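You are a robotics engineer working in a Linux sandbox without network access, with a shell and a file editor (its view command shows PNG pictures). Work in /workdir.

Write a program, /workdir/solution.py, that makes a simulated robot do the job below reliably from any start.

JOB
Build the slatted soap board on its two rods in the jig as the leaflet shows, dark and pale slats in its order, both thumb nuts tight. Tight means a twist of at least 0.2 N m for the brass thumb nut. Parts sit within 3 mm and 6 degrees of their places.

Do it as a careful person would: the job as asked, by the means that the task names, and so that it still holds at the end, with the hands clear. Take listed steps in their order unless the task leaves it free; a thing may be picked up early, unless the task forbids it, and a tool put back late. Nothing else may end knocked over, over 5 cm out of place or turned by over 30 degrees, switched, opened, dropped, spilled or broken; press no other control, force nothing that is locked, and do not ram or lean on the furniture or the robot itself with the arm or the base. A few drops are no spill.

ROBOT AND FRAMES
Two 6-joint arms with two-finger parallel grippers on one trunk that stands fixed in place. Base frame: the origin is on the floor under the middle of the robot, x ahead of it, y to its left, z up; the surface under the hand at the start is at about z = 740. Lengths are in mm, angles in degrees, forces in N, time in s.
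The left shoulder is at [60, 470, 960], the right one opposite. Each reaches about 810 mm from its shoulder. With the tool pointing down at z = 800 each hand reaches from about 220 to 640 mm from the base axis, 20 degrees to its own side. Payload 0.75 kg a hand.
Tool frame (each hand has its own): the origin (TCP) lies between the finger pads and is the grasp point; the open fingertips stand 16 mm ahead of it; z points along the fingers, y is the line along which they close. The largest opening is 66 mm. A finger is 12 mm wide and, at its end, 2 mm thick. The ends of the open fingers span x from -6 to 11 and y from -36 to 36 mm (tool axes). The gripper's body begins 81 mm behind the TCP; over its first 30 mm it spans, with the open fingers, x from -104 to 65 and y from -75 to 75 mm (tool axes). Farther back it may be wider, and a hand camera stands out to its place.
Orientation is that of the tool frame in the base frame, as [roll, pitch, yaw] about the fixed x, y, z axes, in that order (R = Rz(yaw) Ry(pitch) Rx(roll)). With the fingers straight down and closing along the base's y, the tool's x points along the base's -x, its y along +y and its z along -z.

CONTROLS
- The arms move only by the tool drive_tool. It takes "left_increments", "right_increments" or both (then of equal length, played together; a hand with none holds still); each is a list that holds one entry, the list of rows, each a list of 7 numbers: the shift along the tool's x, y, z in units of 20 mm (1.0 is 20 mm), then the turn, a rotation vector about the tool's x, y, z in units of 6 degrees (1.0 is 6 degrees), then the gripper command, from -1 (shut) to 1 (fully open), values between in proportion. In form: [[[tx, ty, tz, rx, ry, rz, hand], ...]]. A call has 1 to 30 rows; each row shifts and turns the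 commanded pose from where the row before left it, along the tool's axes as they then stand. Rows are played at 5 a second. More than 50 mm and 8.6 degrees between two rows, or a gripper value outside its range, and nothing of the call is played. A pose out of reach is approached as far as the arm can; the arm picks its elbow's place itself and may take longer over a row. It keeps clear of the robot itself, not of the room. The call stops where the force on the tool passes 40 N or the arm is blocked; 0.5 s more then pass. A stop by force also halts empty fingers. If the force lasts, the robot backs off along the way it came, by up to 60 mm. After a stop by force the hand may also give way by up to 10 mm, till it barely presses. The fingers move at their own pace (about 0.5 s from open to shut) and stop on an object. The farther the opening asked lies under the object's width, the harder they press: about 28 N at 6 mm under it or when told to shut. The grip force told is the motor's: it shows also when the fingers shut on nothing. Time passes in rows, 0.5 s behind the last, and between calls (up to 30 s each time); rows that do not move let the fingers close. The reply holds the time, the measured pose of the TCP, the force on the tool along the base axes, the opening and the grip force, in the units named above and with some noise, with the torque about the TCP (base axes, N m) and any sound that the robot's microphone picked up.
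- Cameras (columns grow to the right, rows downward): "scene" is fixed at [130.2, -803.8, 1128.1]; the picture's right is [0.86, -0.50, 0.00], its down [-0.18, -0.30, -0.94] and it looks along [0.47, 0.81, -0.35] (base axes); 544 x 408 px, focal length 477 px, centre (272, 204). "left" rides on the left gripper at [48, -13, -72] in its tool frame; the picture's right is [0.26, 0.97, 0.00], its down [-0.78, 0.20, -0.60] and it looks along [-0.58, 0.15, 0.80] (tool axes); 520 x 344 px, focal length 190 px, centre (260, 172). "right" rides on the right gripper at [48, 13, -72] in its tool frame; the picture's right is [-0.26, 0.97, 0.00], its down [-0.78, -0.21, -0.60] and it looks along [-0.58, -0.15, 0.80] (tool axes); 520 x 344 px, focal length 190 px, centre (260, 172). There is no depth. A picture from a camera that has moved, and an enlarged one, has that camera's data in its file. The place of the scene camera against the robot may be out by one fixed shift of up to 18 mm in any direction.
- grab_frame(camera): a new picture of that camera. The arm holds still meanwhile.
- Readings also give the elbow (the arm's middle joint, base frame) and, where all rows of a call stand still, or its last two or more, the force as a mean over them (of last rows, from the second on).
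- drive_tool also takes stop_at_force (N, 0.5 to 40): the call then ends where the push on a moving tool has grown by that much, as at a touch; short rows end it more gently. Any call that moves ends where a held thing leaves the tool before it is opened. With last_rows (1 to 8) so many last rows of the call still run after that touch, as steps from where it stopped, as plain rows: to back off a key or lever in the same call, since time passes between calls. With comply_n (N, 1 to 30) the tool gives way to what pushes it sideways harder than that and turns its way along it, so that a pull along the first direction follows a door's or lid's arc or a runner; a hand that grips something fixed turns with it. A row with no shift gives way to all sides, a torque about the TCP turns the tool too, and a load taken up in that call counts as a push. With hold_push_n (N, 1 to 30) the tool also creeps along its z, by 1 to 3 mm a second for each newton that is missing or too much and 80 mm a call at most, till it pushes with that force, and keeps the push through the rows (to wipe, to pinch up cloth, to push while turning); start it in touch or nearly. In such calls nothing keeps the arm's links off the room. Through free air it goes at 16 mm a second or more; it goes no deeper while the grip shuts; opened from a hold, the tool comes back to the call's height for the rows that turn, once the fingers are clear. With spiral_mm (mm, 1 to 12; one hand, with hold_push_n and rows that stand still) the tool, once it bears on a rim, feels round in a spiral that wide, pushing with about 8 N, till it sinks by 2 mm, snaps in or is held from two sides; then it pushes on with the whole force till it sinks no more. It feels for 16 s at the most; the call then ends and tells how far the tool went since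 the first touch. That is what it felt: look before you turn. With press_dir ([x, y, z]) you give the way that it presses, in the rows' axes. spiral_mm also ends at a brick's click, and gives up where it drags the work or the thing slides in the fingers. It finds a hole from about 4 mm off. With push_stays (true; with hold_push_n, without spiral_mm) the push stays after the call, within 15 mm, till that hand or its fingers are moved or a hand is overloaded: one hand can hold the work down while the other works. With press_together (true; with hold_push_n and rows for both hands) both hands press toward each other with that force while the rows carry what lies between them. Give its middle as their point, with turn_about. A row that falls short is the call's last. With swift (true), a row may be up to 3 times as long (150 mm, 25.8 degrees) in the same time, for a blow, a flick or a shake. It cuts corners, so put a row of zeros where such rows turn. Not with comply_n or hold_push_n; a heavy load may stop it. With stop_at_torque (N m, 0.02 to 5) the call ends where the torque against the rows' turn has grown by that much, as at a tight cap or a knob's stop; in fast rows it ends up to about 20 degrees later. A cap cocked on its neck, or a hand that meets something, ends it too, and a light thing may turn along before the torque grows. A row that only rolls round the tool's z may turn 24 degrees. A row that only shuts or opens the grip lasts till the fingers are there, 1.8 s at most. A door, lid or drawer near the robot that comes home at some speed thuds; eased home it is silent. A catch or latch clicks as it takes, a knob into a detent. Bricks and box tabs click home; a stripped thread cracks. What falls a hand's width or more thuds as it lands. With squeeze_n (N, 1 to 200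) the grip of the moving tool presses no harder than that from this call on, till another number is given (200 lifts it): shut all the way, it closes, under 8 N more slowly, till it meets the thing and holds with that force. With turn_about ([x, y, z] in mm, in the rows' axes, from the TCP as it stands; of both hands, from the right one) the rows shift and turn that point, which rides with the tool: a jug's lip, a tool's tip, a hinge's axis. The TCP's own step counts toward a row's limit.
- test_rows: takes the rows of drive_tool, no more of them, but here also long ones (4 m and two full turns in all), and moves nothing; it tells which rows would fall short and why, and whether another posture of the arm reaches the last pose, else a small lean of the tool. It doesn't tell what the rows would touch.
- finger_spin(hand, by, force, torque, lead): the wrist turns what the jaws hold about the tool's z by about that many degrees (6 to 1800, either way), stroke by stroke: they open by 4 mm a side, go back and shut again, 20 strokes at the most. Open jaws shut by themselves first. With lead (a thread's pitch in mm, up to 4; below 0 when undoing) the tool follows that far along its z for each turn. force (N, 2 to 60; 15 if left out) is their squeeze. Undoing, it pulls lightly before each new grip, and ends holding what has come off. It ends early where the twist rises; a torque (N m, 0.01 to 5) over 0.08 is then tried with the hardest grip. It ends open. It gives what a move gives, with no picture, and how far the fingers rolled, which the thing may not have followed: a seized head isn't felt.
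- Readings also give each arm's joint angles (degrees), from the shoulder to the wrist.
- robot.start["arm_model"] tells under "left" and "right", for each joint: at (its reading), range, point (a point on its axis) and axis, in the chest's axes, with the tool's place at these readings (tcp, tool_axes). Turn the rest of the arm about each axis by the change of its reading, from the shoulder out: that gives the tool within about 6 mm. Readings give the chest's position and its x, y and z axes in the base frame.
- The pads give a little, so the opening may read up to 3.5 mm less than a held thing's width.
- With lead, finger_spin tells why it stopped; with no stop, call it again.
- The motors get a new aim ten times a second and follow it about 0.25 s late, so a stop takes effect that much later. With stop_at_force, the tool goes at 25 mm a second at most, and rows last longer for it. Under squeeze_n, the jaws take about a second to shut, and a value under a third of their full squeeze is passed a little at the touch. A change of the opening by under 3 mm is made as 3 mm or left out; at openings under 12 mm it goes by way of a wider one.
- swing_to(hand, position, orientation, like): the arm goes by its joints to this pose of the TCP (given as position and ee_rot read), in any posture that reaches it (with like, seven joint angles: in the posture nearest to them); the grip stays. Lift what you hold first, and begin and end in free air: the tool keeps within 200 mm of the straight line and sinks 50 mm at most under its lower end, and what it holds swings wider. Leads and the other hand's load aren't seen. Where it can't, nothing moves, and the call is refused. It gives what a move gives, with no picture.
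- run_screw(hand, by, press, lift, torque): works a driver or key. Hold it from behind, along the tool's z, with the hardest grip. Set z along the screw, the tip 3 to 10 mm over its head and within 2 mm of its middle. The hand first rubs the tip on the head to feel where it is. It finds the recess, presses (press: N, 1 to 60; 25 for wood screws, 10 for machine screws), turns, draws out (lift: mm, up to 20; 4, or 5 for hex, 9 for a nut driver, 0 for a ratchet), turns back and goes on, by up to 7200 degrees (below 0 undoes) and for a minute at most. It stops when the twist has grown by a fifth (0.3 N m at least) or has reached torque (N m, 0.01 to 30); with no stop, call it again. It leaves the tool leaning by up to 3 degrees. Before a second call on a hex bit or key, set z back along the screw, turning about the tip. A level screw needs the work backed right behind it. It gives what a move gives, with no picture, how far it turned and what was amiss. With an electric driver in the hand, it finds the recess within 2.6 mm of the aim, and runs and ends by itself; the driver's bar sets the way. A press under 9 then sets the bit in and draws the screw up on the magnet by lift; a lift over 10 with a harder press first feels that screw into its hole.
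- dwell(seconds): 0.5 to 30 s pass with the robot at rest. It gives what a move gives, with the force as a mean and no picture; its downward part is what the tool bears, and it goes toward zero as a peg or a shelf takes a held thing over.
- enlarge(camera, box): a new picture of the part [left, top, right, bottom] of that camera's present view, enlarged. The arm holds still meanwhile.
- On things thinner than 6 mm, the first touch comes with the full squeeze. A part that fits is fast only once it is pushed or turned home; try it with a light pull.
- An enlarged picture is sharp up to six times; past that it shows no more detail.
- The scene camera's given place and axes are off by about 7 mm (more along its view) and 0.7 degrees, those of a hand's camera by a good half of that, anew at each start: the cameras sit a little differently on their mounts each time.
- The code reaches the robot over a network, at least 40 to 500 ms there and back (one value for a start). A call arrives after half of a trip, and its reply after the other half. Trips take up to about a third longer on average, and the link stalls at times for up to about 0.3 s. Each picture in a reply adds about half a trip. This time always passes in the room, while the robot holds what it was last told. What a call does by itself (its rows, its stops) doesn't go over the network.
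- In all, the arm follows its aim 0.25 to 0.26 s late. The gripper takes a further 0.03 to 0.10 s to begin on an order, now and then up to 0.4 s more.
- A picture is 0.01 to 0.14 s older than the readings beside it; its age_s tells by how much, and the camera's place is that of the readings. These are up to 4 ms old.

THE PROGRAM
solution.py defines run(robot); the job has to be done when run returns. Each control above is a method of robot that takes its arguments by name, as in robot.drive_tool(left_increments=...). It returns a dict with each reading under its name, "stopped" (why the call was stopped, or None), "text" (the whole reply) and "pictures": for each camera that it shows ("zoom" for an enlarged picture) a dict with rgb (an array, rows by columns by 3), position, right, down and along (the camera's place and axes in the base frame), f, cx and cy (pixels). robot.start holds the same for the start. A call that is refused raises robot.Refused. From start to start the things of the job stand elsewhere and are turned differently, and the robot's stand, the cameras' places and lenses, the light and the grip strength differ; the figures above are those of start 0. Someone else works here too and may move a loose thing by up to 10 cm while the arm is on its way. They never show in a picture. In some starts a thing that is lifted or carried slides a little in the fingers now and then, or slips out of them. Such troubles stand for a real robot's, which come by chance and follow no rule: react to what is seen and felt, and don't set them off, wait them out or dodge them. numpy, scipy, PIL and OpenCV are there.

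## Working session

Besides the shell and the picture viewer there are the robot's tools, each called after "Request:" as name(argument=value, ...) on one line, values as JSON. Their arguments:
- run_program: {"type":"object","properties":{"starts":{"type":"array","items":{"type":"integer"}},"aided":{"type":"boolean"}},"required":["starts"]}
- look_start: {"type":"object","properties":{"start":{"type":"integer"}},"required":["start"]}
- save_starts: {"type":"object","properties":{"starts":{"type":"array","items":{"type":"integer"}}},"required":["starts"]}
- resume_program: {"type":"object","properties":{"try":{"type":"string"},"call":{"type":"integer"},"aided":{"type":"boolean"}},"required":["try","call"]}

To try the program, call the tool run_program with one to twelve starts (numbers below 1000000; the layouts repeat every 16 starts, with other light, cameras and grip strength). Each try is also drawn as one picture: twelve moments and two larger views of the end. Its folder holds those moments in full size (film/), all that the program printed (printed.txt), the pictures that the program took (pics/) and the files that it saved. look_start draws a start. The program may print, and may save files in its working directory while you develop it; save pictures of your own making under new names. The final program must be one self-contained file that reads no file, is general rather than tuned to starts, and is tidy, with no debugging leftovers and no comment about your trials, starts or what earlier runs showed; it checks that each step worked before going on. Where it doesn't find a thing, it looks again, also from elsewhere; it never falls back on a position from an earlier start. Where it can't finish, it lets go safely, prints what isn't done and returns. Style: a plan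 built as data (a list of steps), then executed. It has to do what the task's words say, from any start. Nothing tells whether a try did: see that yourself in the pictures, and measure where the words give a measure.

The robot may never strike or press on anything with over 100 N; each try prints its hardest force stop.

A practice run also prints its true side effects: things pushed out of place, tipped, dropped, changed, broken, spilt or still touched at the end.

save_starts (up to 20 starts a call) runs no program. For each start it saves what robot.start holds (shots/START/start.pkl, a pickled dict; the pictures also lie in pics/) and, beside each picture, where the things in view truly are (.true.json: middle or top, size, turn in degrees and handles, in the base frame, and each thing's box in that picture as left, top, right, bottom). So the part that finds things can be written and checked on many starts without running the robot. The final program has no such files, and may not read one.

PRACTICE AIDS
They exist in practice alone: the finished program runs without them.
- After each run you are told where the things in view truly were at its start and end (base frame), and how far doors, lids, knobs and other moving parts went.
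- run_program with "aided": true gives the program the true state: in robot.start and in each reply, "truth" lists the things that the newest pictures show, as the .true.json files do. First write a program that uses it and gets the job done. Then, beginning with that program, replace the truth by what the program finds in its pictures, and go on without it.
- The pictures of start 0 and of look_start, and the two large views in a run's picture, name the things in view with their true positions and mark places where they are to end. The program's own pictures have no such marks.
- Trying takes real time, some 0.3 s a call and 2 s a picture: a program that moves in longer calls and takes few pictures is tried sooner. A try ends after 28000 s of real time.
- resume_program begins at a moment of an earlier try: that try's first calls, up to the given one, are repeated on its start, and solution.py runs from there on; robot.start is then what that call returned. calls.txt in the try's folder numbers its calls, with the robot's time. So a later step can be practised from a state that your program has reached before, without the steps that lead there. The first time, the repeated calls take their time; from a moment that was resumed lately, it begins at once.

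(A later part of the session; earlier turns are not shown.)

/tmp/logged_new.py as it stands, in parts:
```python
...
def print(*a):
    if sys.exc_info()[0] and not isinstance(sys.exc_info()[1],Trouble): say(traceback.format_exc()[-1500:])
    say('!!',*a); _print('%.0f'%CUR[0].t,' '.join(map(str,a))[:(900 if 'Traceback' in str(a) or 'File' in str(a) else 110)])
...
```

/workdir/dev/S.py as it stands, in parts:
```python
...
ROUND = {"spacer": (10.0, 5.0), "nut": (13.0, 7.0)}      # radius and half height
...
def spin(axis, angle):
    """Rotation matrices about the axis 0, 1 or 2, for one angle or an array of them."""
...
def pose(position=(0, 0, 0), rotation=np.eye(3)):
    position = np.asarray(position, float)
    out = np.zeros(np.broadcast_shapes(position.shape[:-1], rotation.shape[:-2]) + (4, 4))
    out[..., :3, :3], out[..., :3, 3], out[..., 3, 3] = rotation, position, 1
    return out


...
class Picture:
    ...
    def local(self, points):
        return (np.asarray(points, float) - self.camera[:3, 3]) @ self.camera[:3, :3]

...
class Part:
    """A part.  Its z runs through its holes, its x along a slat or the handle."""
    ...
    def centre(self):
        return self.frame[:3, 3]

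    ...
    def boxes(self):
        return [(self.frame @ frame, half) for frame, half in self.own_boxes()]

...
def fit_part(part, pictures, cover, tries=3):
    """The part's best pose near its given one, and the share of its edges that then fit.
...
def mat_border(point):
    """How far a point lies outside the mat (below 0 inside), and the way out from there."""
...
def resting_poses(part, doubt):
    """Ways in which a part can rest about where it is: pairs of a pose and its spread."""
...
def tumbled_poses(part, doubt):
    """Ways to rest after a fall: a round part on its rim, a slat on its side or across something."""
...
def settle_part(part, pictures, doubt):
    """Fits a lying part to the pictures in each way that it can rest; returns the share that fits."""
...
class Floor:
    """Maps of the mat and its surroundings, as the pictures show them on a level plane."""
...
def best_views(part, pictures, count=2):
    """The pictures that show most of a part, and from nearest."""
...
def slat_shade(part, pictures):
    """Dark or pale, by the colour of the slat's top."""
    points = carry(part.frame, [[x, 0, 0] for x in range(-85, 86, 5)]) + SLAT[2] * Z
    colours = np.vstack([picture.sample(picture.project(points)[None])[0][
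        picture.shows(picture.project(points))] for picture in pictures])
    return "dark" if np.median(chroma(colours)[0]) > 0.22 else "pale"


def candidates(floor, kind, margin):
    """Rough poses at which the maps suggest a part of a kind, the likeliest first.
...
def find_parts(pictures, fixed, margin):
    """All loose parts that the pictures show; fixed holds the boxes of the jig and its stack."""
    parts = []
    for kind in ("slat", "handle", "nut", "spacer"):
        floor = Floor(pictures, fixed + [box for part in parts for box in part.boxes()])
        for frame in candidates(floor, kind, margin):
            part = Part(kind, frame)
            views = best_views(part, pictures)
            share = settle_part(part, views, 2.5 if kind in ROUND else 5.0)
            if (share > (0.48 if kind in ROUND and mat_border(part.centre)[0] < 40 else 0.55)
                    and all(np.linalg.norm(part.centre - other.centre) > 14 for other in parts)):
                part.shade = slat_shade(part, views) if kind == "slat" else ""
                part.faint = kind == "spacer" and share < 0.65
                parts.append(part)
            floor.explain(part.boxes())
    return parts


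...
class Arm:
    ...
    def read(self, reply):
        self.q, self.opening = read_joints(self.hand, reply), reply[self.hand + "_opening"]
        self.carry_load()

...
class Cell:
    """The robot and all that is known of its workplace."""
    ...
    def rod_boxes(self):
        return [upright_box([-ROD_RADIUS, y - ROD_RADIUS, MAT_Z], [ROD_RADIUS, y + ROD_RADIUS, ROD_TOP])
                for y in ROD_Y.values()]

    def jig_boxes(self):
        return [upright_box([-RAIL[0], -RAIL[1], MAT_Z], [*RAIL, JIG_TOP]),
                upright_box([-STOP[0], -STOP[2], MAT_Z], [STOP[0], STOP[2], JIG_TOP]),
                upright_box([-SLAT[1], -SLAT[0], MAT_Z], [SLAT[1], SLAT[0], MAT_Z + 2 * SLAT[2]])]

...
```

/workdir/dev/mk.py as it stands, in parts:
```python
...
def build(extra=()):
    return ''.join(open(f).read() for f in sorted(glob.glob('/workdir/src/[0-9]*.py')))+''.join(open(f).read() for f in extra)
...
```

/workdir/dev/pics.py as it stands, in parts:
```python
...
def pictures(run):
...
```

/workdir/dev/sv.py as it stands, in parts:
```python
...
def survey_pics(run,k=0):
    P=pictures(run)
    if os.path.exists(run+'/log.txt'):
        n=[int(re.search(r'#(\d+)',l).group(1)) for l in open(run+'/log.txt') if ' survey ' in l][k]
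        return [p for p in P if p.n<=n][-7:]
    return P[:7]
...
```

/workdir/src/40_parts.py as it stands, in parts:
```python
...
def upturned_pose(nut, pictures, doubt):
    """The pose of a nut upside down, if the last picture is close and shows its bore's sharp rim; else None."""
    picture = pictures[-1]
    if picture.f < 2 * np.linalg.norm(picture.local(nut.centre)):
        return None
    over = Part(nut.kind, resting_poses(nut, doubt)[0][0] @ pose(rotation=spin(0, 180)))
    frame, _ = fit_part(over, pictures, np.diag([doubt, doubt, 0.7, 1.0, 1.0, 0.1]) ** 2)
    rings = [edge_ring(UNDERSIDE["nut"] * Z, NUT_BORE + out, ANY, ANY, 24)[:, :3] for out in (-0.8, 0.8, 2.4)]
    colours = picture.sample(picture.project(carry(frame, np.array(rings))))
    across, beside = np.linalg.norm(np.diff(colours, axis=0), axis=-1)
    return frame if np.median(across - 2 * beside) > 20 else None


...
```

```bash
cd /workdir/dev; cat > t_miss.py <<'E'
from sv import *
import S
from multiprocessing import Pool
run='../runs/034_start6'
fixed=Cell.jig_boxes(None)+Cell.rod_boxes(None)
def f(k):
    P=survey_pics(run,k); out=[]
    for p in P: p.blockers=fixed
    parts=[p for p in S.find_parts(P,fixed,120)]
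    known=fixed+[b for p in parts if p.kind in('slat','handle') for b in p.boxes()]
    fl=S.Floor(P,known)
    for fr in S.candidates(fl,'nut',120):
        part=S.Part('nut',fr); v=S.best_views(part,P)
        sh=S.settle_part(part,v,2.5)
        over=S.Part('nut',S.resting_poses(S.Part('nut',fr),2.5)[0][0]@S.pose(rotation=S.spin(0,180)))
        fo,so=S.fit_part(over,v,np.diag([2.5,2.5,.7,1,1,.1])**2)
        out.append(f"{k} {fr[:3,3]} now {sh:.2f} {part.centre.round()} over {so:.2f} {fo[:3,3].round()}")
    return out
with Pool(5) as p:
    for o in p.map(f,range(1,6)): print('\n'.join(o))
E
timeout 60 python3 t_miss.py; cat mk.py; sed -n 12,40p dry.py; grep -n "faint" ../solution.py; sed -n 812,827p ../solution.py; grep -n "def misgivings" -A14 ../solution.py;  grep -n "^def take" -A50 ../solution.py
```

```text
1 [-184. -270.  755.] now 0.72 [-182. -269.  754.] over 0.72 [-182. -269.  756.]
1 [-166.    4.  755.] now 0.43 [-168.    3.  755.] over 0.45 [-170.    3.  755.]
2 [-184. -270.  755.] now 0.61 [-182. -269.  754.] over 0.61 [-182. -269.  757.]
2 [-166.    2.  755.] now 0.48 [-168.    3.  755.] over 0.48 [-170.    4.  755.]
3 [-184. -272.  755.] now 0.65 [-182. -269.  754.] over 0.66 [-182. -269.  757.]
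3 [-164.    2.  755.] now 0.27 [-168.    4.  755.] over 0.27 [-170.    4.  755.]
4 [-184. -270.  755.] now 0.76 [-182. -269.  754.] over 0.75 [-182. -269.  757.]
4 [-166.    4.  755.] now 0.46 [-168.    4.  755.] over 0.45 [-170.    4.  755.]
5 [-184. -270.  755.] now 0.57 [-182. -269.  754.] over 0.54 [-182. -269.  756.]
5 [-168.    2.  755.] now 0.47 [-167.    3.  755.] over 0.47 [-169.    4.  755.]
import glob,sys
def build(extra=()):
    return ''.join(open(f).read() for f in sorted(glob.glob('/workdir/src/[0-9]*.py')))+''.join(open(f).read() for f in extra)
if __name__=='__main__':
    open('/workdir/dev/S.py','w').write(build())
    open('/workdir/solution.py','w').write(build(sys.argv[1:]))
    return out
def with_nuts(n):
    P=true_parts(n); f=f'/workdir/runs/007_start{n%16}/log.pkl'
    P=[p for p in P if p.kind!='nut']+[m.Part('spacer',pose([x,y,753.])) for x,y in ((52,-79),(101,-104)) if n%16==6]
    if os.path.exists(f): return P+[m.Part(k,fr,sh) for k,sh,fr in pickle.load(open(f,'rb'))[1][0][1] if k=='nut']
    return P+[m.Part('nut',pose([x,y,755.])) for x,y in ((-20,-345),(70,-200))]
if __name__=='__main__':
  os.makedirs('/tmp/dry/%d'%os.getpid(),exist_ok=True); os.chdir('/tmp/dry/%d'%os.getpid()); tk=m.take; tw=m._tw; tt=m.turn_tight
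  m.checkpoint=lambda *a:None
  ab=m.Calibration.absorb
  def absorb(self,picture,q,opening,landmarks,cover_up):
    if picture.rgb.std()>1 and picture.rgb[...,0].std()>1: return ab(self,picture,q,opening,landmarks,cover_up)
    picture.tool=self.tool(picture.hand,q); picture.camera=picture.tool@self.mount(picture.hand); picture.q,picture.counts=q,None
  v0=m.Cell.view
  def view(self,hand): p=v0(self,hand); p.n=0; return p
  m.Calibration.absorb=absorb; m.find_tip=lambda *a:None
  for n in map(int,sys.argv[1:]):
    F=Fake(n); P=with_nuts(n); N=[0]; m.LOG.clear(); t0=time.time()
    def take(c,mv): F.width=mv.part.width-1; tk(c,mv)
    def twist(*a):
        N[0]+=1; return {k:.3*(N[0]>4) for k in tw(*a)}
    def turn_tight(*a): N[0]=0; tt(*a)
    m._tw=twist; m.turn_tight=turn_tight
    def tumbled(c,at,what):
        if at is None: return
        k='spacer' if what=='spacer' else 'slat'; f=at.copy()
        if what=='edge': f=m.resting_poses(m.Part(k,at),1)[0][0]@pose([0,0,3],spin(0,90))
        elif what=='across': f=shifted(at,-15*Z)@pose(rotation=spin(1,-5*np.sign(at[0,0])))
        else: f[2,3]=758
733:    faint: bool = False             # whether it may be a shadow only
1048:                part.faint = kind == "spacer" and share < 0.65
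1409:        return len(self.failed_grasps(part)) + 2 * part.faint
1412:        kinds = [part.kind for part in self.loose + self.stack if not part.faint]
2000:    part.inspected, part.faint = True, False
def fit_part(part, pictures, cover, tries=3):
    """The part's best pose near its given one, and the share of its edges that then fit.

    cover is the covariance of its shift along, and its turn about, its own axes.
    """
    def observe(step):
        frame = part.frame @ nudged(pose(), step)
        return [Sight(picture, picture.visible(edges_in(frame, part.own_edges(carry(
            inverse(frame), picture.camera[:3, 3]), picture.f))), frame[:3, 3],
            np.kron(np.eye(2), part.frame[:3, :3]), worth=60) for picture in pictures]

    step, _, counts = best_fit(np.zeros(6), cover, observe, tries=tries)
    fitting, total = counts.sum(0)
    return part.frame @ nudged(pose(), step), fitting / max(total, 20)


1408:    def misgivings(self, part):
1409-        return len(self.failed_grasps(part)) + 2 * part.faint
1410-
1411-    def lacks_parts(self):
1412-        kinds = [part.kind for part in self.loose + self.stack if not part.faint]
1413-        return any(kinds.count(kind) < count for kind, count in PART_COUNT.items())
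1414-
1415-    def rod_boxes(self):
1416-        return [upright_box([-ROD_RADIUS, y - ROD_RADIUS, MAT_Z], [ROD_RADIUS, y + ROD_RADIUS, ROD_TOP])
1417-                for y in ROD_Y.values()]
1418-
1419-    def jig_boxes(self):
1420-        return [upright_box([-RAIL[0], -RAIL[1], MAT_Z], [*RAIL, JIG_TOP]),
1421-                upright_box([-STOP[0], -STOP[2], MAT_Z], [STOP[0], STOP[2], JIG_TOP]),
1422-                upright_box([-SLAT[1], -SLAT[0], MAT_Z], [SLAT[1], SLAT[0], MAT_Z + 2 * SLAT[2]])]
1988:def take(cell, move):
1989-    """Looks closely at a part and grips it."""
1990-    arm, part, planned = move.arm, move.part, nearest_turn(move.part, move.taken)
1991-    cell.risk(move)
1992-    cell.make_way(arm, [move.taken @ move.style, move.course[0] @ move.style])
1993-    cell.travel(arm, move.approach, move.opening)
1994-    marks = [part.centre] if part.kind in ROUND else carry(part.frame, [[-HOLE_AT, 0, 5], [HOLE_AT, 0, 5]])
1995-    pictures, first_look = cell.gaze(arm.hand, marks), not part.inspected
1996-    if settle_part(part, pictures, 2.5) < 0.5:
1997-        raise Missing(f"the {part.kind} is not where it was")
1998-    if part.kind == "slat" and len(cell.failed_grasps(part)) < 2 and not shows_holes(part, pictures):
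1999-        raise Missing("the slat has shifted along its length")
2000-    part.inspected, part.faint = True, False
2001-    taken = nearest_turn(part, planned) @ inverse(planned) @ move.taken
2002-    tool = taken @ move.style
2003-    if (angle_between(taken[:3, 2], move.taken[:3, 2]) > 10 or cell.clearance(
2004-            arm, arm.joints(tool[None], arm.q), move.opening, cell.obstacles(arm, [part])).min() < -2.5):
2005-        if first_look:
2006-            cell.setbacks.pop()
2007-        raise Reconsider(f"the {part.kind} lies otherwise")
2008-    if np.linalg.norm((drawn_back(tool) - arm.tool())[:3, 3]) > 6:
2009-        arm.go(arm.line(drawn_back(tool, 20)))
2010-    arm.settle(tool, PINCH, 1.3, tries=3)
2011-    if np.linalg.norm(carry(arm.tool(), PINCH) - carry(tool, PINCH)) > 7:
2012-        draw_back(arm)
2013-        raise Trouble(f"the {arm.hand} hand does not get down to the {part.kind}")
2014-    arm.set_jaws(0.0)
2015-    cell.loose.remove(part)
2016-    middle = carry(inverse(arm.tool()), carry(tool, PINCH))
2017-    arm.load, arm.grip = part, shifted(inverse(arm.tool()) @ taken, -middle[1] * Y)
2018-    check_hold(arm)
2019-    cell.setbacks.pop()
2020-
2021-
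2022-def draw_back(*arms):
2023-    follow({arm: arm.slide(arm.tool()[:3, 2] * -42 + 8 * Z) for arm in arms}, 25.0, free=False)
2024-
2025-
2026-def let_go(arm, *helpers):
2027-    """Opens the fingers and draws them back, together with a helping hand."""
2028-    arm.set_jaws(min(arm.opening + 11, OPEN))
2029-    arm.load = None
2030-    draw_back(arm, *helpers)
2031-
2032-
2033-def shift(cell, move):
2034-    """Lays the held part down on the mat."""
2035-    arm, part = move.arm, move.part
2036-    cell.make_way(arm, [move.course[0] @ move.style])
2037-    cell.travel(arm, arm.joints(move.course[0] @ inverse(arm.grip), move.arrival), lead=arm.slide(35 * Z))
2038-    measure_grip(arm, cell.gaze(arm.hand, [carry(arm.tool(), PINCH)]))
```

```bash
cd /workdir/dev; cp -r /workdir/src /tmp/src_035; python3 - <<'E'
p='/workdir/src/40_parts.py'
s=open(p).read()
a='''            if (share > (0.48 if kind in ROUND and mat_border(part.centre)[0] < 40 else 0.55)
                    and all(np.linalg.norm(part.centre - other.centre) > 14 for other in parts)):
                part.shade = slat_shade(part, views) if kind == "slat" else ""
                part.faint = kind == "spacer" and share < 0.65
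'''
b='''            outside = mat_border(part.centre)[0]
            least = 0.4 if kind == "nut" and outside < 0 else 0.48 if kind in ROUND and outside < 40 else 0.55
            if share > least and all(np.linalg.norm(part.centre - other.centre) > 14 for other in parts):
                part.shade = slat_shade(part, views) if kind == "slat" else ""
                part.faint = share < {"spacer": 0.65, "nut": 0.48}.get(kind, 0.0)
'''
assert s.count(a)==1
open(p,'w').write(s.replace(a,b))
E
python3 mk.py; cat sv.py | head -n 30; nproc
cat > t_reg2.py <<'E'
from sv import *
import S,glob,os,importlib.util,sys,cv2
from multiprocessing import Pool
cv2.setNumThreads(1)
sp=importlib.util.spec_from_file_location('old','/tmp/solution_029.py'); old=importlib.util.module_from_spec(sp); sys.modules['old']=old; sp.loader.exec_module(old)
fixed=Cell.jig_boxes(None)+Cell.rod_boxes(None)
def f(job):
    run,k=job
    try:
        P=survey_pics(run,k)
        for p in P: p.blockers=fixed
        a,b=[[(p.kind,p.faint,p.centre.round(),p.frame[2,2]) for p in m.find_parts(P,fixed,38)] for m in (old,S)]
    except Exception as e: return f'{run} {k} skipped {e!r}'[:100]
    same=lambda x,y:x[:2]==y[:2] and np.linalg.norm(x[2]-y[2])<3 and abs(x[3]-y[3])<.1
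    return f"{run[8:]} {k} {len(a)} {len(b)} old only {[x for x in a if not any(same(x,y) for y in b)]} new only {[x for x in b if not any(same(x,y) for y in a)]}"
jobs=[('../runs/034_start6',k) for k in (1,2)]+[(os.path.dirname(p),0) for p in sorted(glob.glob('../runs/0[23]*/log.pkl'),reverse=True)[:26]]
with Pool(os.cpu_count()) as p:
    for o in p.imap(f,jobs): print(o,flush=True)
E
OMP_NUM_THREADS=1 OPENBLAS_NUM_THREADS=1 timeout 150 python3 t_reg2.py
```

```text
"""replay the first survey of runs"""
from pics import *
import S,sys,re,time
from cs import true_parts
import ov,tcal
def survey_pics(run,k=0):
    P=pictures(run)
    if os.path.exists(run+'/log.txt'):
        n=[int(re.search(r'#(\d+)',l).group(1)) for l in open(run+'/log.txt') if ' survey ' in l][k]
        return [p for p in P if p.n<=n][-7:]
    return P[:7]
FIXED=Cell.jig_boxes(None)+Cell.rod_boxes(None)
def check(run,verbose=False,k=0,stack=()):
    s=int(run.split('start')[1]); P=survey_pics(run,k); log=[]
    sp=S.settle_part
    def spy(part,pics,d):
        c=part.centre.copy(); r=sp(part,pics,d); log.append('%s %s %.2f'%(part.kind[:2],c[:2].round().astype(int).tolist(),r)); return r
    S.settle_part=spy; t=time.time(); parts=find_parts(P,FIXED+[b for p in stack for b in p.boxes()]); S.settle_part=sp
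    off=np.r_[np.add([528,-100],tcal.SHIFT[s%16]),0]; T=[(t['name'],t['centre']-off) for t in ov.truth(s)]
    odd=[(p.kind+p.shade,p.centre.round().tolist()) for p in parts if p.kind!='nut' and not any(np.linalg.norm((c-p.centre)[:2])<4 and p.shade in nm for nm,c in T)]
    miss=[(nm,c.round().tolist()) for nm,c in T if not any(np.linalg.norm((c-p.centre)[:2])<4 for p in parts)]
    print(run[8:],k,[sum(p.kind==k for p in parts) for k in('slat','handle','nut','spacer')],'%.1fs'%(time.time()-t),'odd',odd,'miss',miss if not k else '')
    print('    ',[l for l in log if verbose or float(l.split()[-1])<.7])
    return P,parts
if __name__=='__main__':
    for run in sys.argv[1:] or sorted(glob.glob('../runs/007_*')+glob.glob('../runs/009_*')+glob.glob('../runs/016_start[058]')): check(run)
2
034_start6 1 17 18 old only [] new only [('nut', np.True_, array([-168.,    3.,  755.]), np.float64(0.9999989272413602))]
034_start6 2 17 18 old only [] new only [('nut', np.True_, array([-168.,    3.,  755.]), np.float64(0.999996890843755))]
034_start9 0 18 18 old only [] new only []
034_start8 0 18 18 old only [] new only []
034_start6 0 18 18 old only [] new only []
034_start11 0 18 18 old only [] new only []
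033_start8 0 18 18 old only [] new only []
033_start7 0 19 19 old only [] new only []
033_start4 0 18 18 old only [] new only []
033_start2 0 19 19 old only [] new only []
032_start8 0 19 19 old only [] new only []
032_start4 0 18 18 old only [] new only []
032_start11 0 18 18 old only [('nut', False, array([-114., -234.,  754.]), np.float64(0.999998678477484))] new only [('nut', np.False_, array([-116., -234.,  761.]), np.float64(0.0038089193849937405))]
032_start1 0 18 18 old only [] new only []
031_start8 0 18 18 old only [] new only []
031_start4 0 18 18 old only [] new only []
031_start11 0 18 18 old only [] new only []
031_start1 0 18 18 old only [] new only []
027_start2015 0 18 18 old only [] new only []
027_start2013 0 18 18 old only [] new only []
027_start2011 0 18 18 old only [('nut', False, array([-114., -234.,  754.]), np.float64(0.9999969343845813))] new only [('nut', np.False_, array([-116., -235.,  762.]), np.float64(0.00879838045909203))]
027_start2007 0 18 18 old only [] new only []
026_start6 0 19 19 old only [] new only []
026_start1019 0 19 19 old only [] new only []
026_start1015 0 19 19 old only [] new only []
026_start0 0 18 18 old only [] new only []
025_start1019 0 19 19 old only [] new only []
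025_start1017 0 19 19 old only [] new only []
```

```bash
cd /workdir/dev; sed -n 919,940p ../solution.py; cat > t_marg.py <<'E'
from sv import *
import S,cv2,os
from multiprocessing import Pool
cv2.setNumThreads(1)
fixed=Cell.jig_boxes(None)+Cell.rod_boxes(None)
def f(job):
    run,k=job; out=[]
    try: P=survey_pics('../runs/'+run,k)
    except Exception as e: return []
    for p in P: p.blockers=fixed
    for part in S.find_parts(P,fixed,120):
        if part.kind!='nut': continue
        v=S.best_views(part,P); q=S.Part('nut',pose([*part.centre[:2],755.]))
        sh=[max(S.fit_part(S.Part('nut',fr),v,np.diag(sp)**2)[1] for fr,sp in poses) for poses in (S.resting_poses(q,2.5),S.tumbled_poses(q,2.5))]
        out.append(f"{run} {k} {part.centre.round()} z {part.frame[2,2]:.1f} upright {sh[0]:.2f} rim {sh[1]:.2f}")
    return out
jobs=[('032_start11',0),('027_start2011',0),('034_start11',0),('034_start11',1),('034_start11',2),('034_start9',1),('033_start2',1),('033_start4',1),('033_start7',1),('032_start1',1)]
with Pool(2) as p:
    for o in p.imap(f,jobs): print('\n'.join(o),flush=True)
E
OMP_NUM_THREADS=1 OPENBLAS_NUM_THREADS=1 timeout 80 python3 t_marg.py; grep -H INJECTED ../runs/03[234]_*/printed.txt
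```

```text
def settle_part(part, pictures, doubt):
    """Fits a lying part to the pictures in each way that it can rest; returns the share that fits."""
    upturned = upturned_pose(part, pictures, doubt) if part.kind == "nut" else None
    if upturned is not None:
        part.frame = upturned
        return 1.0
    fits, tumble_odds = [], 0.06 if part.kind == "nut" else 0.12
    for poses, odds in ((resting_poses(part, doubt), 0.0), (tumbled_poses(part, doubt), tumble_odds)):
        if max((share for share, _ in fits), default=0.0) > 0.8:
            break
        for k, (frame, spread) in enumerate(poses):
            cover = np.diag(np.square(spread))
            if part.kind in ROUND:
                cover[:3, :3] = frame[:3, :3].T @ np.diag([doubt, doubt, 0.7]) ** 2 @ frame[:3, :3]
            frame, share = fit_part(Part(part.kind, frame), pictures, cover)
            fits.append((share - (odds or 0.02 * k), frame))
    share, part.frame = max(fits, key=lambda fit: fit[0])
    if mat_border(part.centre)[0] < -6 and part.centre[2] + UNDERSIDE[part.kind] < MAT_Z - 1.5:
        part.frame = resting_poses(part, doubt)[0][0]       # nothing lies sunk into the mat
    part.edgewise = part.kind == "slat" and abs(part.frame[2, 1]) > 0.7
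    return share

032_start11 0 [  36. -313.  755.] z 1.0 upright 0.79 rim 0.76
032_start11 0 [-116. -234.  761.] z 0.0 upright 0.57 rim 0.68
027_start2011 0 [  36. -313.  755.] z 1.0 upright 0.81 rim 0.77
027_start2011 0 [-116. -235.  762.] z 0.0 upright 0.59 rim 0.67
034_start11 0 [  36. -312.  755.] z 1.0 upright 0.74 rim 0.74
034_start11 0 [-114. -234.  754.] z 1.0 upright 0.61 rim 0.66
034_start11 1 [  36. -312.  755.] z 1.0 upright 0.93 rim 1.00
034_start11 1 [-116.   18.  761.] z -0.0 upright 0.47 rim 0.55
034_start11 2 [  36. -312.  754.] z 1.0 upright 0.67 rim 0.71
034_start11 2 [-118.   18.  754.] z 1.0 upright 0.45 rim 0.50
034_start9 1 [-126. -297.  754.] z 1.0 upright 0.82 rim 0.82
034_start9 1 [-173.  -42.  754.] z 1.0 upright 0.63 rim 0.68
033_start2 1 [-168.   92.  755.] z 1.0 upright 0.58 rim 0.65
033_start2 1 [-62. 131. 761.] z -0.0 upright 0.41 rim 0.61
033_start4 1 [ 138. -227.  751.] z 0.9 upright 0.88 rim 0.89
033_start4 1 [-164.    3.  761.] z -0.0 upright 0.51 rim 0.73
033_start7 1 [ 137. -303.  753.] z 0.9 upright 1.00 rim 1.00
033_start7 1 [-162.   60.  755.] z 1.0 upright 0.63 rim 0.64
032_start1 1 [ 124. -289.  755.] z 1.0 upright 0.96 rim 0.92
032_start1 1 [-103.  105.  755.] z 1.0 upright 0.76 rim 0.70
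../runs/032_start1/printed.txt:66 INJECTED 140 [-60. 130. 824.]
../runs/032_start11/printed.txt:85 INJECTED 140 [-85.  55. 824.]
../runs/032_start4/printed.txt:63 INJECTED 90 [-160.    5.  764.]
../runs/032_start8/printed.txt:62 INJECTED 140 [-160.  130.  764.]
../runs/033_start2/printed.txt:72 INJECTED 90 [-60. 130. 764.]
../runs/033_start4/printed.txt:65 INJECTED 90 [-160.    5.  764.]
../runs/033_start7/printed.txt:94 INJECTED 140 [-135.  105.  844.]
../runs/033_start8/printed.txt:66 INJECTED 140 [-160.  130.  784.]
../runs/034_start11/printed.txt:74 INJECTED 140 [-85.  55. 824.]
../runs/034_start6/printed.txt:63 INJECTED 140 [-160.    5.  764.]
../runs/034_start8/printed.txt:62 INJECTED 140 [-160.  130.  764.]
../runs/034_start9/printed.txt:86 INJECTED 140 [-160.    5.  824.]
```

```bash
cd /workdir/dev; python3 - <<'E'
p='/workdir/src/40_parts.py'
s=open(p).read()
def rep(a,b):
    global s
    assert s.count(a)==1,a
    s=s.replace(a,b)
rep('''    """The pose of a nut upside down, if the last picture is close and shows its bore's sharp rim; else None."""
    picture = pictures[-1]
    if picture.f < 2 * np.linalg.norm(picture.local(nut.centre)):
        return None
''','''    """The pose of a nut upside down, if the last picture shows its bore's sharp rim; else None."""
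    picture = pictures[-1]
''')
rep('''    upturned = upturned_pose(part, pictures, doubt) if part.kind == "nut" else None
''','''    near_nut = part.kind == "nut" and pictures[-1].f >= 2 * np.linalg.norm(pictures[-1].local(part.centre))
    upturned = upturned_pose(part, pictures, doubt) if near_nut else None
''')
rep('''0.06 if part.kind == "nut" else 0.12''','''0.06 if near_nut else 0.12''')
open(p,'w').write(s)
E
python3 mk.py; cat t_rim.py; sed -i "s/^jobs=.*/jobs=[('..\/runs\/'+r,k) for r,k in (('032_start11',0),('027_start2011',0),('034_start6',1),('033_start2',1),('033_start4',1),('034_start8',1),('034_start9',1),('026_start6',0),('021_start10',0),('027_start2007',0))]/" t_reg2.py
OMP_NUM_THREADS=1 OPENBLAS_NUM_THREADS=1 timeout 70 python3 t_reg2.py
```

```text
from pics import *
import sys,time
R='../runs/030_start4010/pics/'; ims=[]
J=np.array([478.,0,0])
for n in (713,716,719,743,786,810,813,836):
    fs=[R+f'{n}_right',R+f'{n+1}_zoom']
    if not os.path.exists(fs[0]+'.png'): continue
    ds=[u.load(f) for f in fs]; g=white_balance(u.load(R+'708_right'))
    ps=[Picture(d,'right',g) for d in ds]
    z=ps[1]; m=colour_classes(z.rgb)[...,WOOD]; vv,uu=np.nonzero(m); c=u.onz(ds[1],np.median(uu),np.median(vv),753.)
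    true=np.array([653,-417,753.])
    for p in ps: p.camera=shifted(p.told,true-c-J); p.n=n
    part=Part('nut',pose(true-J+[1.5,-1,-6])); t=time.time()
    s=settle_part(part,ps,2.5)
    print(n,'%.2f'%s,part.centre,part.frame[:3,2],'eye %.2f'%unit(carry(inverse(part.frame),z.camera[:3,3]))[2],'%.1fs'%(time.time()-t))
    ims.append(show(z,[part],text='%.2f'%s))
u.montage(ims,3,'m.png')
032_start11 0 18 18 old only [] new only []
027_start2011 0 18 18 old only [] new only []
034_start6 1 17 18 old only [] new only [('nut', np.True_, array([-168.,    3.,  755.]), np.float64(0.9999989272413602))]
033_start2 1 17 18 old only [] new only [('nut', np.False_, array([-62., 131., 761.]), np.float64(-0.000916038399874481))]
033_start4 1 18 18 old only [('nut', False, array([-163.,    3.,  755.]), np.float64(0.9999891489315379))] new only [('nut', np.False_, array([-164.,    3.,  761.]), np.float64(-0.006284232610761272))]
034_start8 1 18 18 old only [] new only []
034_start9 1 18 18 old only [] new only []
026_start6 0 19 19 old only [] new only []
021_start10 0 18 18 old only [('nut', False, array([ 136., -334.,  753.]), np.float64(0.8489017808046319))] new only [('nut', np.False_, array([ 137., -334.,  753.]), np.float64(0.3547288479034138))]
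027_start2007 0 18 18 old only [] new only []
```

```bash
cd /workdir/dev; export OMP_NUM_THREADS=1 OPENBLAS_NUM_THREADS=1; python3 -c "
import mk; open('/tmp/sol_logged.py','w').write(mk.build(['logrobot.py','full.py']))"; sed "s#/workdir/solution.py#/tmp/sol_logged.py#" dry.py > dry_tmp.py
(timeout 90 python3 dry_tmp.py 0 10 > /tmp/dry_a.txt 2>&1 &  timeout 90 python3 dry_tmp.py 6 > /tmp/dry_b.txt 2>&1; timeout 30 python3 t_rim.py; wait); grep -hE "^start|^[0-9]+ (The soap|Not done)|Traceback|Error" /tmp/dry_a.txt /tmp/dry_b.txt
```

```text
713 0.77 [ 176.04 -416.81  752.16] [-1.    0.07  0.03] eye -0.28 0.9s
716 0.90 [ 176.59 -417.11  752.72] [-1.    0.07  0.03] eye 0.43 0.9s
719 0.61 [ 174.45 -416.97  753.69] [-1.    0.08  0.02] eye 0.10 1.0s
743 0.72 [ 175.77 -416.65  753.36] [-1.    0.07  0.01] eye -0.02 1.0s
786 0.82 [ 176.18 -416.69  752.43] [-1.    0.07  0.03] eye -0.24 0.9s
810 0.58 [ 175.16 -416.75  753.44] [-1.    0.07 -0.  ] eye 0.10 1.0s
813 0.64 [ 175.41 -416.86  752.23] [-1.    0.08  0.01] eye -0.09 1.0s
836 0.73 [ 175.88 -415.98  753.01] [-1.    0.08  0.01] eye 0.03 1.0s
1140 The soap board is built and both thumb nuts are tight.
start 0 t 1140.1000000000524 cpu 20.53001093864441
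1235 The soap board is built and both thumb nuts are tight.
start 10 t 1235.3000000000654 cpu 21.205591201782227
1200 The soap board is built and both thumb nuts are tight.
start 6 t 1199.5000000000593 cpu 22.959787607192993
```

```bash
cd /workdir/dev; sed -n 40,80p dry.py; echo; diff <(sed -n 1,14p /tmp/dry_new.txt) <(sed -n '1,/^start 10/p' /tmp/dry_a.txt) | cut -c1-170 | head -n 60; grep -l "dry_new" /tmp/bash_jobs.$UID/*/* 2>/dev/null | head -n 3
```

```text
        else: f[2,3]=758
        P.append(m.Part(k,f,'dark'*(k=='slat'),edgewise=what=='edge'))
    def sp_(part,*a):
        if part.kind=='slat' and .3<abs(part.frame[2,1])<.8: part.frame=m.resting_poses(part,1)[0][0]; part.edgewise=False
        if part.kind=='spacer' and part.centre[2]>754: part.frame=m.resting_poses(part,1)[0][0] if abs(part.frame[2,2])>.5 else part.frame
        return 1.
    m.TUMBLED=tumbled
    m.Cell.view=view; m.take=take; m.find_parts=lambda *a:P; m._sp=sp_; m._fp=lambda p,*a,**k:(p.frame,1.); m.run(F)
    os.rename('log.txt',f'../log{n}.txt'); print('start',n,'t',F.t,'cpu',time.time()-t0)
    for l in m.LOG:
        if 'TIGHT' in l or 'drag' in l or 'strokes' in l or 'lead_down' in l or '!!' in l or 'shift' in l or 'TUMB' in l or ('take slat' in l and 'TUMBLES' in dir(m)) or ('take' in l and not ' tilt 38 ' in l and ' spacer' in l): print('   ',l)

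1,5c1,10
< 790 A thumb nut has taken a twist of about 0.30 N m.
< 882 A thumb nut has taken a twist of about 0.30 N m.
< 972 A thumb nut has taken a twist of about 0.30 N m.
< 981 The soap board is built and both thumb nuts are tight.
< start 0 t 980.8000000000349 cpu 17.35335874557495
---
> 160 put a pale slat on both rods at 785 mm: the slat has shifted along its length
> 192 put a pale slat on both rods at 785 mm: the slat has shifted along its length
> 332 put a dark slat on both rods at 813 mm: the slat has shifted along its length
> 364 put a dark slat on both rods at 813 mm: the slat has shifted along its length
> 393 put a dark slat on both rods at 813 mm: the slat has shifted along its length
> 950 A thumb nut has taken a twist of about 0.30 N m.
> 1042 A thumb nut has taken a twist of about 0.30 N m.
> 1131 A thumb nut has taken a twist of about 0.30 N m.
> 1140 The soap board is built and both thumb nuts are tight.
> start 0 t 1140.1000000000524 cpu 20.53001093864441
8,14c13,34
<     715 #433   strokes right 70 tilt 34
<     790 #482 !! A thumb nut has taken a twist of about 0.30 N m.
<     826 #503   strokes right 40 tilt 46
<     882 #540 !! A thumb nut has taken a twist of about 0.30 N m.
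<     882 #540   strokes right 70 tilt 34
<     972 #607 !! A thumb nut has taken a twist of about 0.30 N m.
<     981 #610 !! The soap board is built and both thumb nuts are tight.
---
>     160 #86 !! put a pale slat on both rods at 785 mm: the slat has shifted along its length
>     192 #106 !! put a pale slat on both rods at 785 mm: the slat has shifted along its length
>     332 #193 !! put a dark slat on both rods at 813 mm: the slat has shifted along its length
>     364 #213 !! put a dark slat on both rods at 813 mm: the slat has shifted along its length
>     393 #231 !! put a dark slat on both rods at 813 mm: the slat has shifted along its length
>     875 #531   strokes right 70 tilt 34
>     950 #580 !! A thumb nut has taken a twist of about 0.30 N m.
>     986 #601   strokes right 40 tilt 46
>     1042 #638 !! A thumb nut has taken a twist of about 0.30 N m.
>     1042 #638   strokes right 70 tilt 34
>     1131 #705 !! A thumb nut has taken a twist of about 0.30 N m.
>     1140 #708 !! The soap board is built and both thumb nuts are tight.
> 150 put a pale slat on both rods at 785 mm: the slat has shifted along its length
> 186 put a pale slat on both rods at 785 mm: the slat has shifted along its length
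> 328 put a dark slat on both rods at 813 mm: the slat has shifted along its length
> 365 put a dark slat on both rods at 813 mm: the slat has shifted along its length
> 397 put a dark slat on both rods at 813 mm: the slat has shifted along its length
> 1020 A thumb nut has taken a twist of about 0.30 N m.
> 1145 A thumb nut has taken a twist of about 0.30 N m.
> 1231 A thumb nut has taken a twist of about 0.30 N m.
> 1235 The soap board is built and both thumb nuts are tight.
> start 10 t 1235.3000000000654 cpu 21.205591201782227
```

```bash
cd /workdir/dev; export OMP_NUM_THREADS=1 OPENBLAS_NUM_THREADS=1; diff dry.py dry2.py | cut -c1-200; sed "s#/workdir/solution.py#/tmp/sol_logged.py#" dry2.py > dry_tmp.py
(timeout 60 python3 dry_tmp.py 0 > /tmp/dry_a.txt 2>&1 &  timeout 60 python3 dry_tmp.py 6 > /tmp/dry_b.txt 2>&1; wait); grep -hE "^start|^[0-9]+ (The soap|Not done|put)|Traceback|Error" /tmp/dry_a.txt /tmp/dry_b.txt
python3 mk.py; cd ..; python3 -m py_compile solution.py && python3 -c "
import solution as s; print(len(s.PLAN), 'steps;', s.run)"; cat src/[0-9]*.py | cmp - solution.py && echo "plain build"; grep -cE "pickle|open\(|imwrite|\.save\(|truth|inject|LOG" solution.py; python3 -m pyflakes solution.py 2>&1 | head -n 5; sed -n '/^def tumbled_poses/,/^class Floor/p' solution.py
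```

```text
3c3
< sp=importlib.util.spec_from_file_location('sol','/workdir/solution.py'); m=importlib.util.module_from_spec(sp); sys.modules['sol']=m; sp.loader.exec_module(m)
---
> sp=importlib.util.spec_from_file_location('sol','/tmp/logged_new.py'); m=importlib.util.module_from_spec(sp); sys.modules['sol']=m; sp.loader.exec_module(m)
27c27
<   m.Calibration.absorb=absorb; m.find_tip=lambda *a:None
---
>   m.Calibration.absorb=absorb; m.shows_holes=lambda *a:True; m.find_tip=lambda *a:None
981 The soap board is built and both thumb nuts are tight.
start 0 t 980.8000000000349 cpu 18.741032361984253
1049 The soap board is built and both thumb nuts are tight.
start 6 t 1049.4000000000449 cpu 20.105541229248047
24 steps; <function run at 0x7f5a616207c0>
plain build
0
python3.13: No module named pyflakes
def tumbled_poses(part, doubt):
    """Ways to rest after a fall: a round part on its rim, a slat on its side or across something."""
    on_mat = mat_border(part.centre)[0] < 0
    if part.kind == "nut" or (part.kind == "spacer" and on_mat):
        level = MAT_Z if on_mat else TABLE_Z
        return [(pose([*part.centre[:2], level + ROUND[part.kind][0]], spin(2, heading) @ spin(1, 90)),
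                 [doubt] * 3 + [12.0, 1.0, 0.1])
                for heading in range(0, 360 if part.kind == "nut" else 180, 30)]
    if part.kind == "slat":
        flat = resting_poses(part, doubt)[0][0]
        edgewise = flat @ pose((SLAT[1] - SLAT[2]) * Z, spin(0, 90))
        return [(edgewise, [doubt, 0.7, doubt, 0.5, doubt / 2, 0.2])] + [
            (flat @ pose(SLAT[2] * Z, spin(1, pitch)), [doubt + 2, doubt + 2, 6.0, 8.0, 2.5, doubt / 2])
            for pitch in (-5, 0, 5)]
    return []


def upturned_pose(nut, pictures, doubt):
    """The pose of a nut upside down, if the last picture shows its bore's sharp rim; else None."""
    picture = pictures[-1]
    over = Part(nut.kind, resting_poses(nut, doubt)[0][0] @ pose(rotation=spin(0, 180)))
    frame, _ = fit_part(over, pictures, np.diag([doubt, doubt, 0.7, 1.0, 1.0, 0.1]) ** 2)
    rings = [edge_ring(UNDERSIDE["nut"] * Z, NUT_BORE + out, ANY, ANY, 24)[:, :3] for out in (-0.8, 0.8, 2.4)]
    colours = picture.sample(picture.project(carry(frame, np.array(rings))))
    across, beside = np.linalg.norm(np.diff(colours, axis=0), axis=-1)
    return frame if np.median(across - 2 * beside) > 20 else None


def settle_part(part, pictures, doubt):
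    """Fits a lying part to the pictures in each way that it can rest; returns the share that fits."""
    near_nut = part.kind == "nut" and pictures[-1].f >= 2 * np.linalg.norm(pictures[-1].local(part.centre))
    upturned = upturned_pose(part, pictures, doubt) if near_nut else None
    if upturned is not None:
        part.frame = upturned
        return 1.0
    fits, tumble_odds = [], 0.06 if near_nut else 0.12
    for poses, odds in ((resting_poses(part, doubt), 0.0), (tumbled_poses(part, doubt), tumble_odds)):
        if max((share for share, _ in fits), default=0.0) > 0.8:
            break
        for k, (frame, spread) in enumerate(poses):
            cover = np.diag(np.square(spread))
            if part.kind in ROUND:
                cover[:3, :3] = frame[:3, :3].T @ np.diag([doubt, doubt, 0.7]) ** 2 @ frame[:3, :3]
            frame, share = fit_part(Part(part.kind, frame), pictures, cover)
            fits.append((share - (odds or 0.02 * k), frame))
    share, part.frame = max(fits, key=lambda fit: fit[0])
    if mat_border(part.centre)[0] < -6 and part.centre[2] + UNDERSIDE[part.kind] < MAT_Z - 1.5:
        part.frame = resting_poses(part, doubt)[0][0]       # nothing lies sunk into the mat
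    part.edgewise = part.kind == "slat" and abs(part.frame[2, 1]) > 0.7
    return share


class Floor:
```

```bash
cd /workdir/dev; export OMP_NUM_THREADS=1 OPENBLAS_NUM_THREADS=1; cat ../solution.py logrobot.py full.py > /tmp/sol_logged.py; sed "s#/tmp/logged_new.py#/tmp/sol_logged.py#" dry2.py > dry_tmp.py; grep -c sol_logged dry_tmp.py
(timeout 60 python3 dry_tmp.py 0 > /tmp/dry_a.txt 2>&1 &  timeout 60 python3 dry_tmp.py 6 > /tmp/dry_b.txt 2>&1; wait); grep -hE "^start|^[0-9]+ (The soap|Not done|put)|Traceback|Error" /tmp/dry_a.txt /tmp/dry_b.txt
cd ..; cat src/[0-9]*.py | cmp - solution.py && echo "plain build"; tail -n 3 solution.py
```

```text
1
981 The soap board is built and both thumb nuts are tight.
start 0 t 980.8000000000349 cpu 18.530329942703247
1049 The soap board is built and both thumb nuts are tight.
start 6 t 1049.4000000000449 cpu 20.324715852737427
plain build
        undone.append(step)
    print("Not done: " + "; ".join(step.text for step in undone) if undone else
          "The soap board is built and both thumb nuts are tight.")
```

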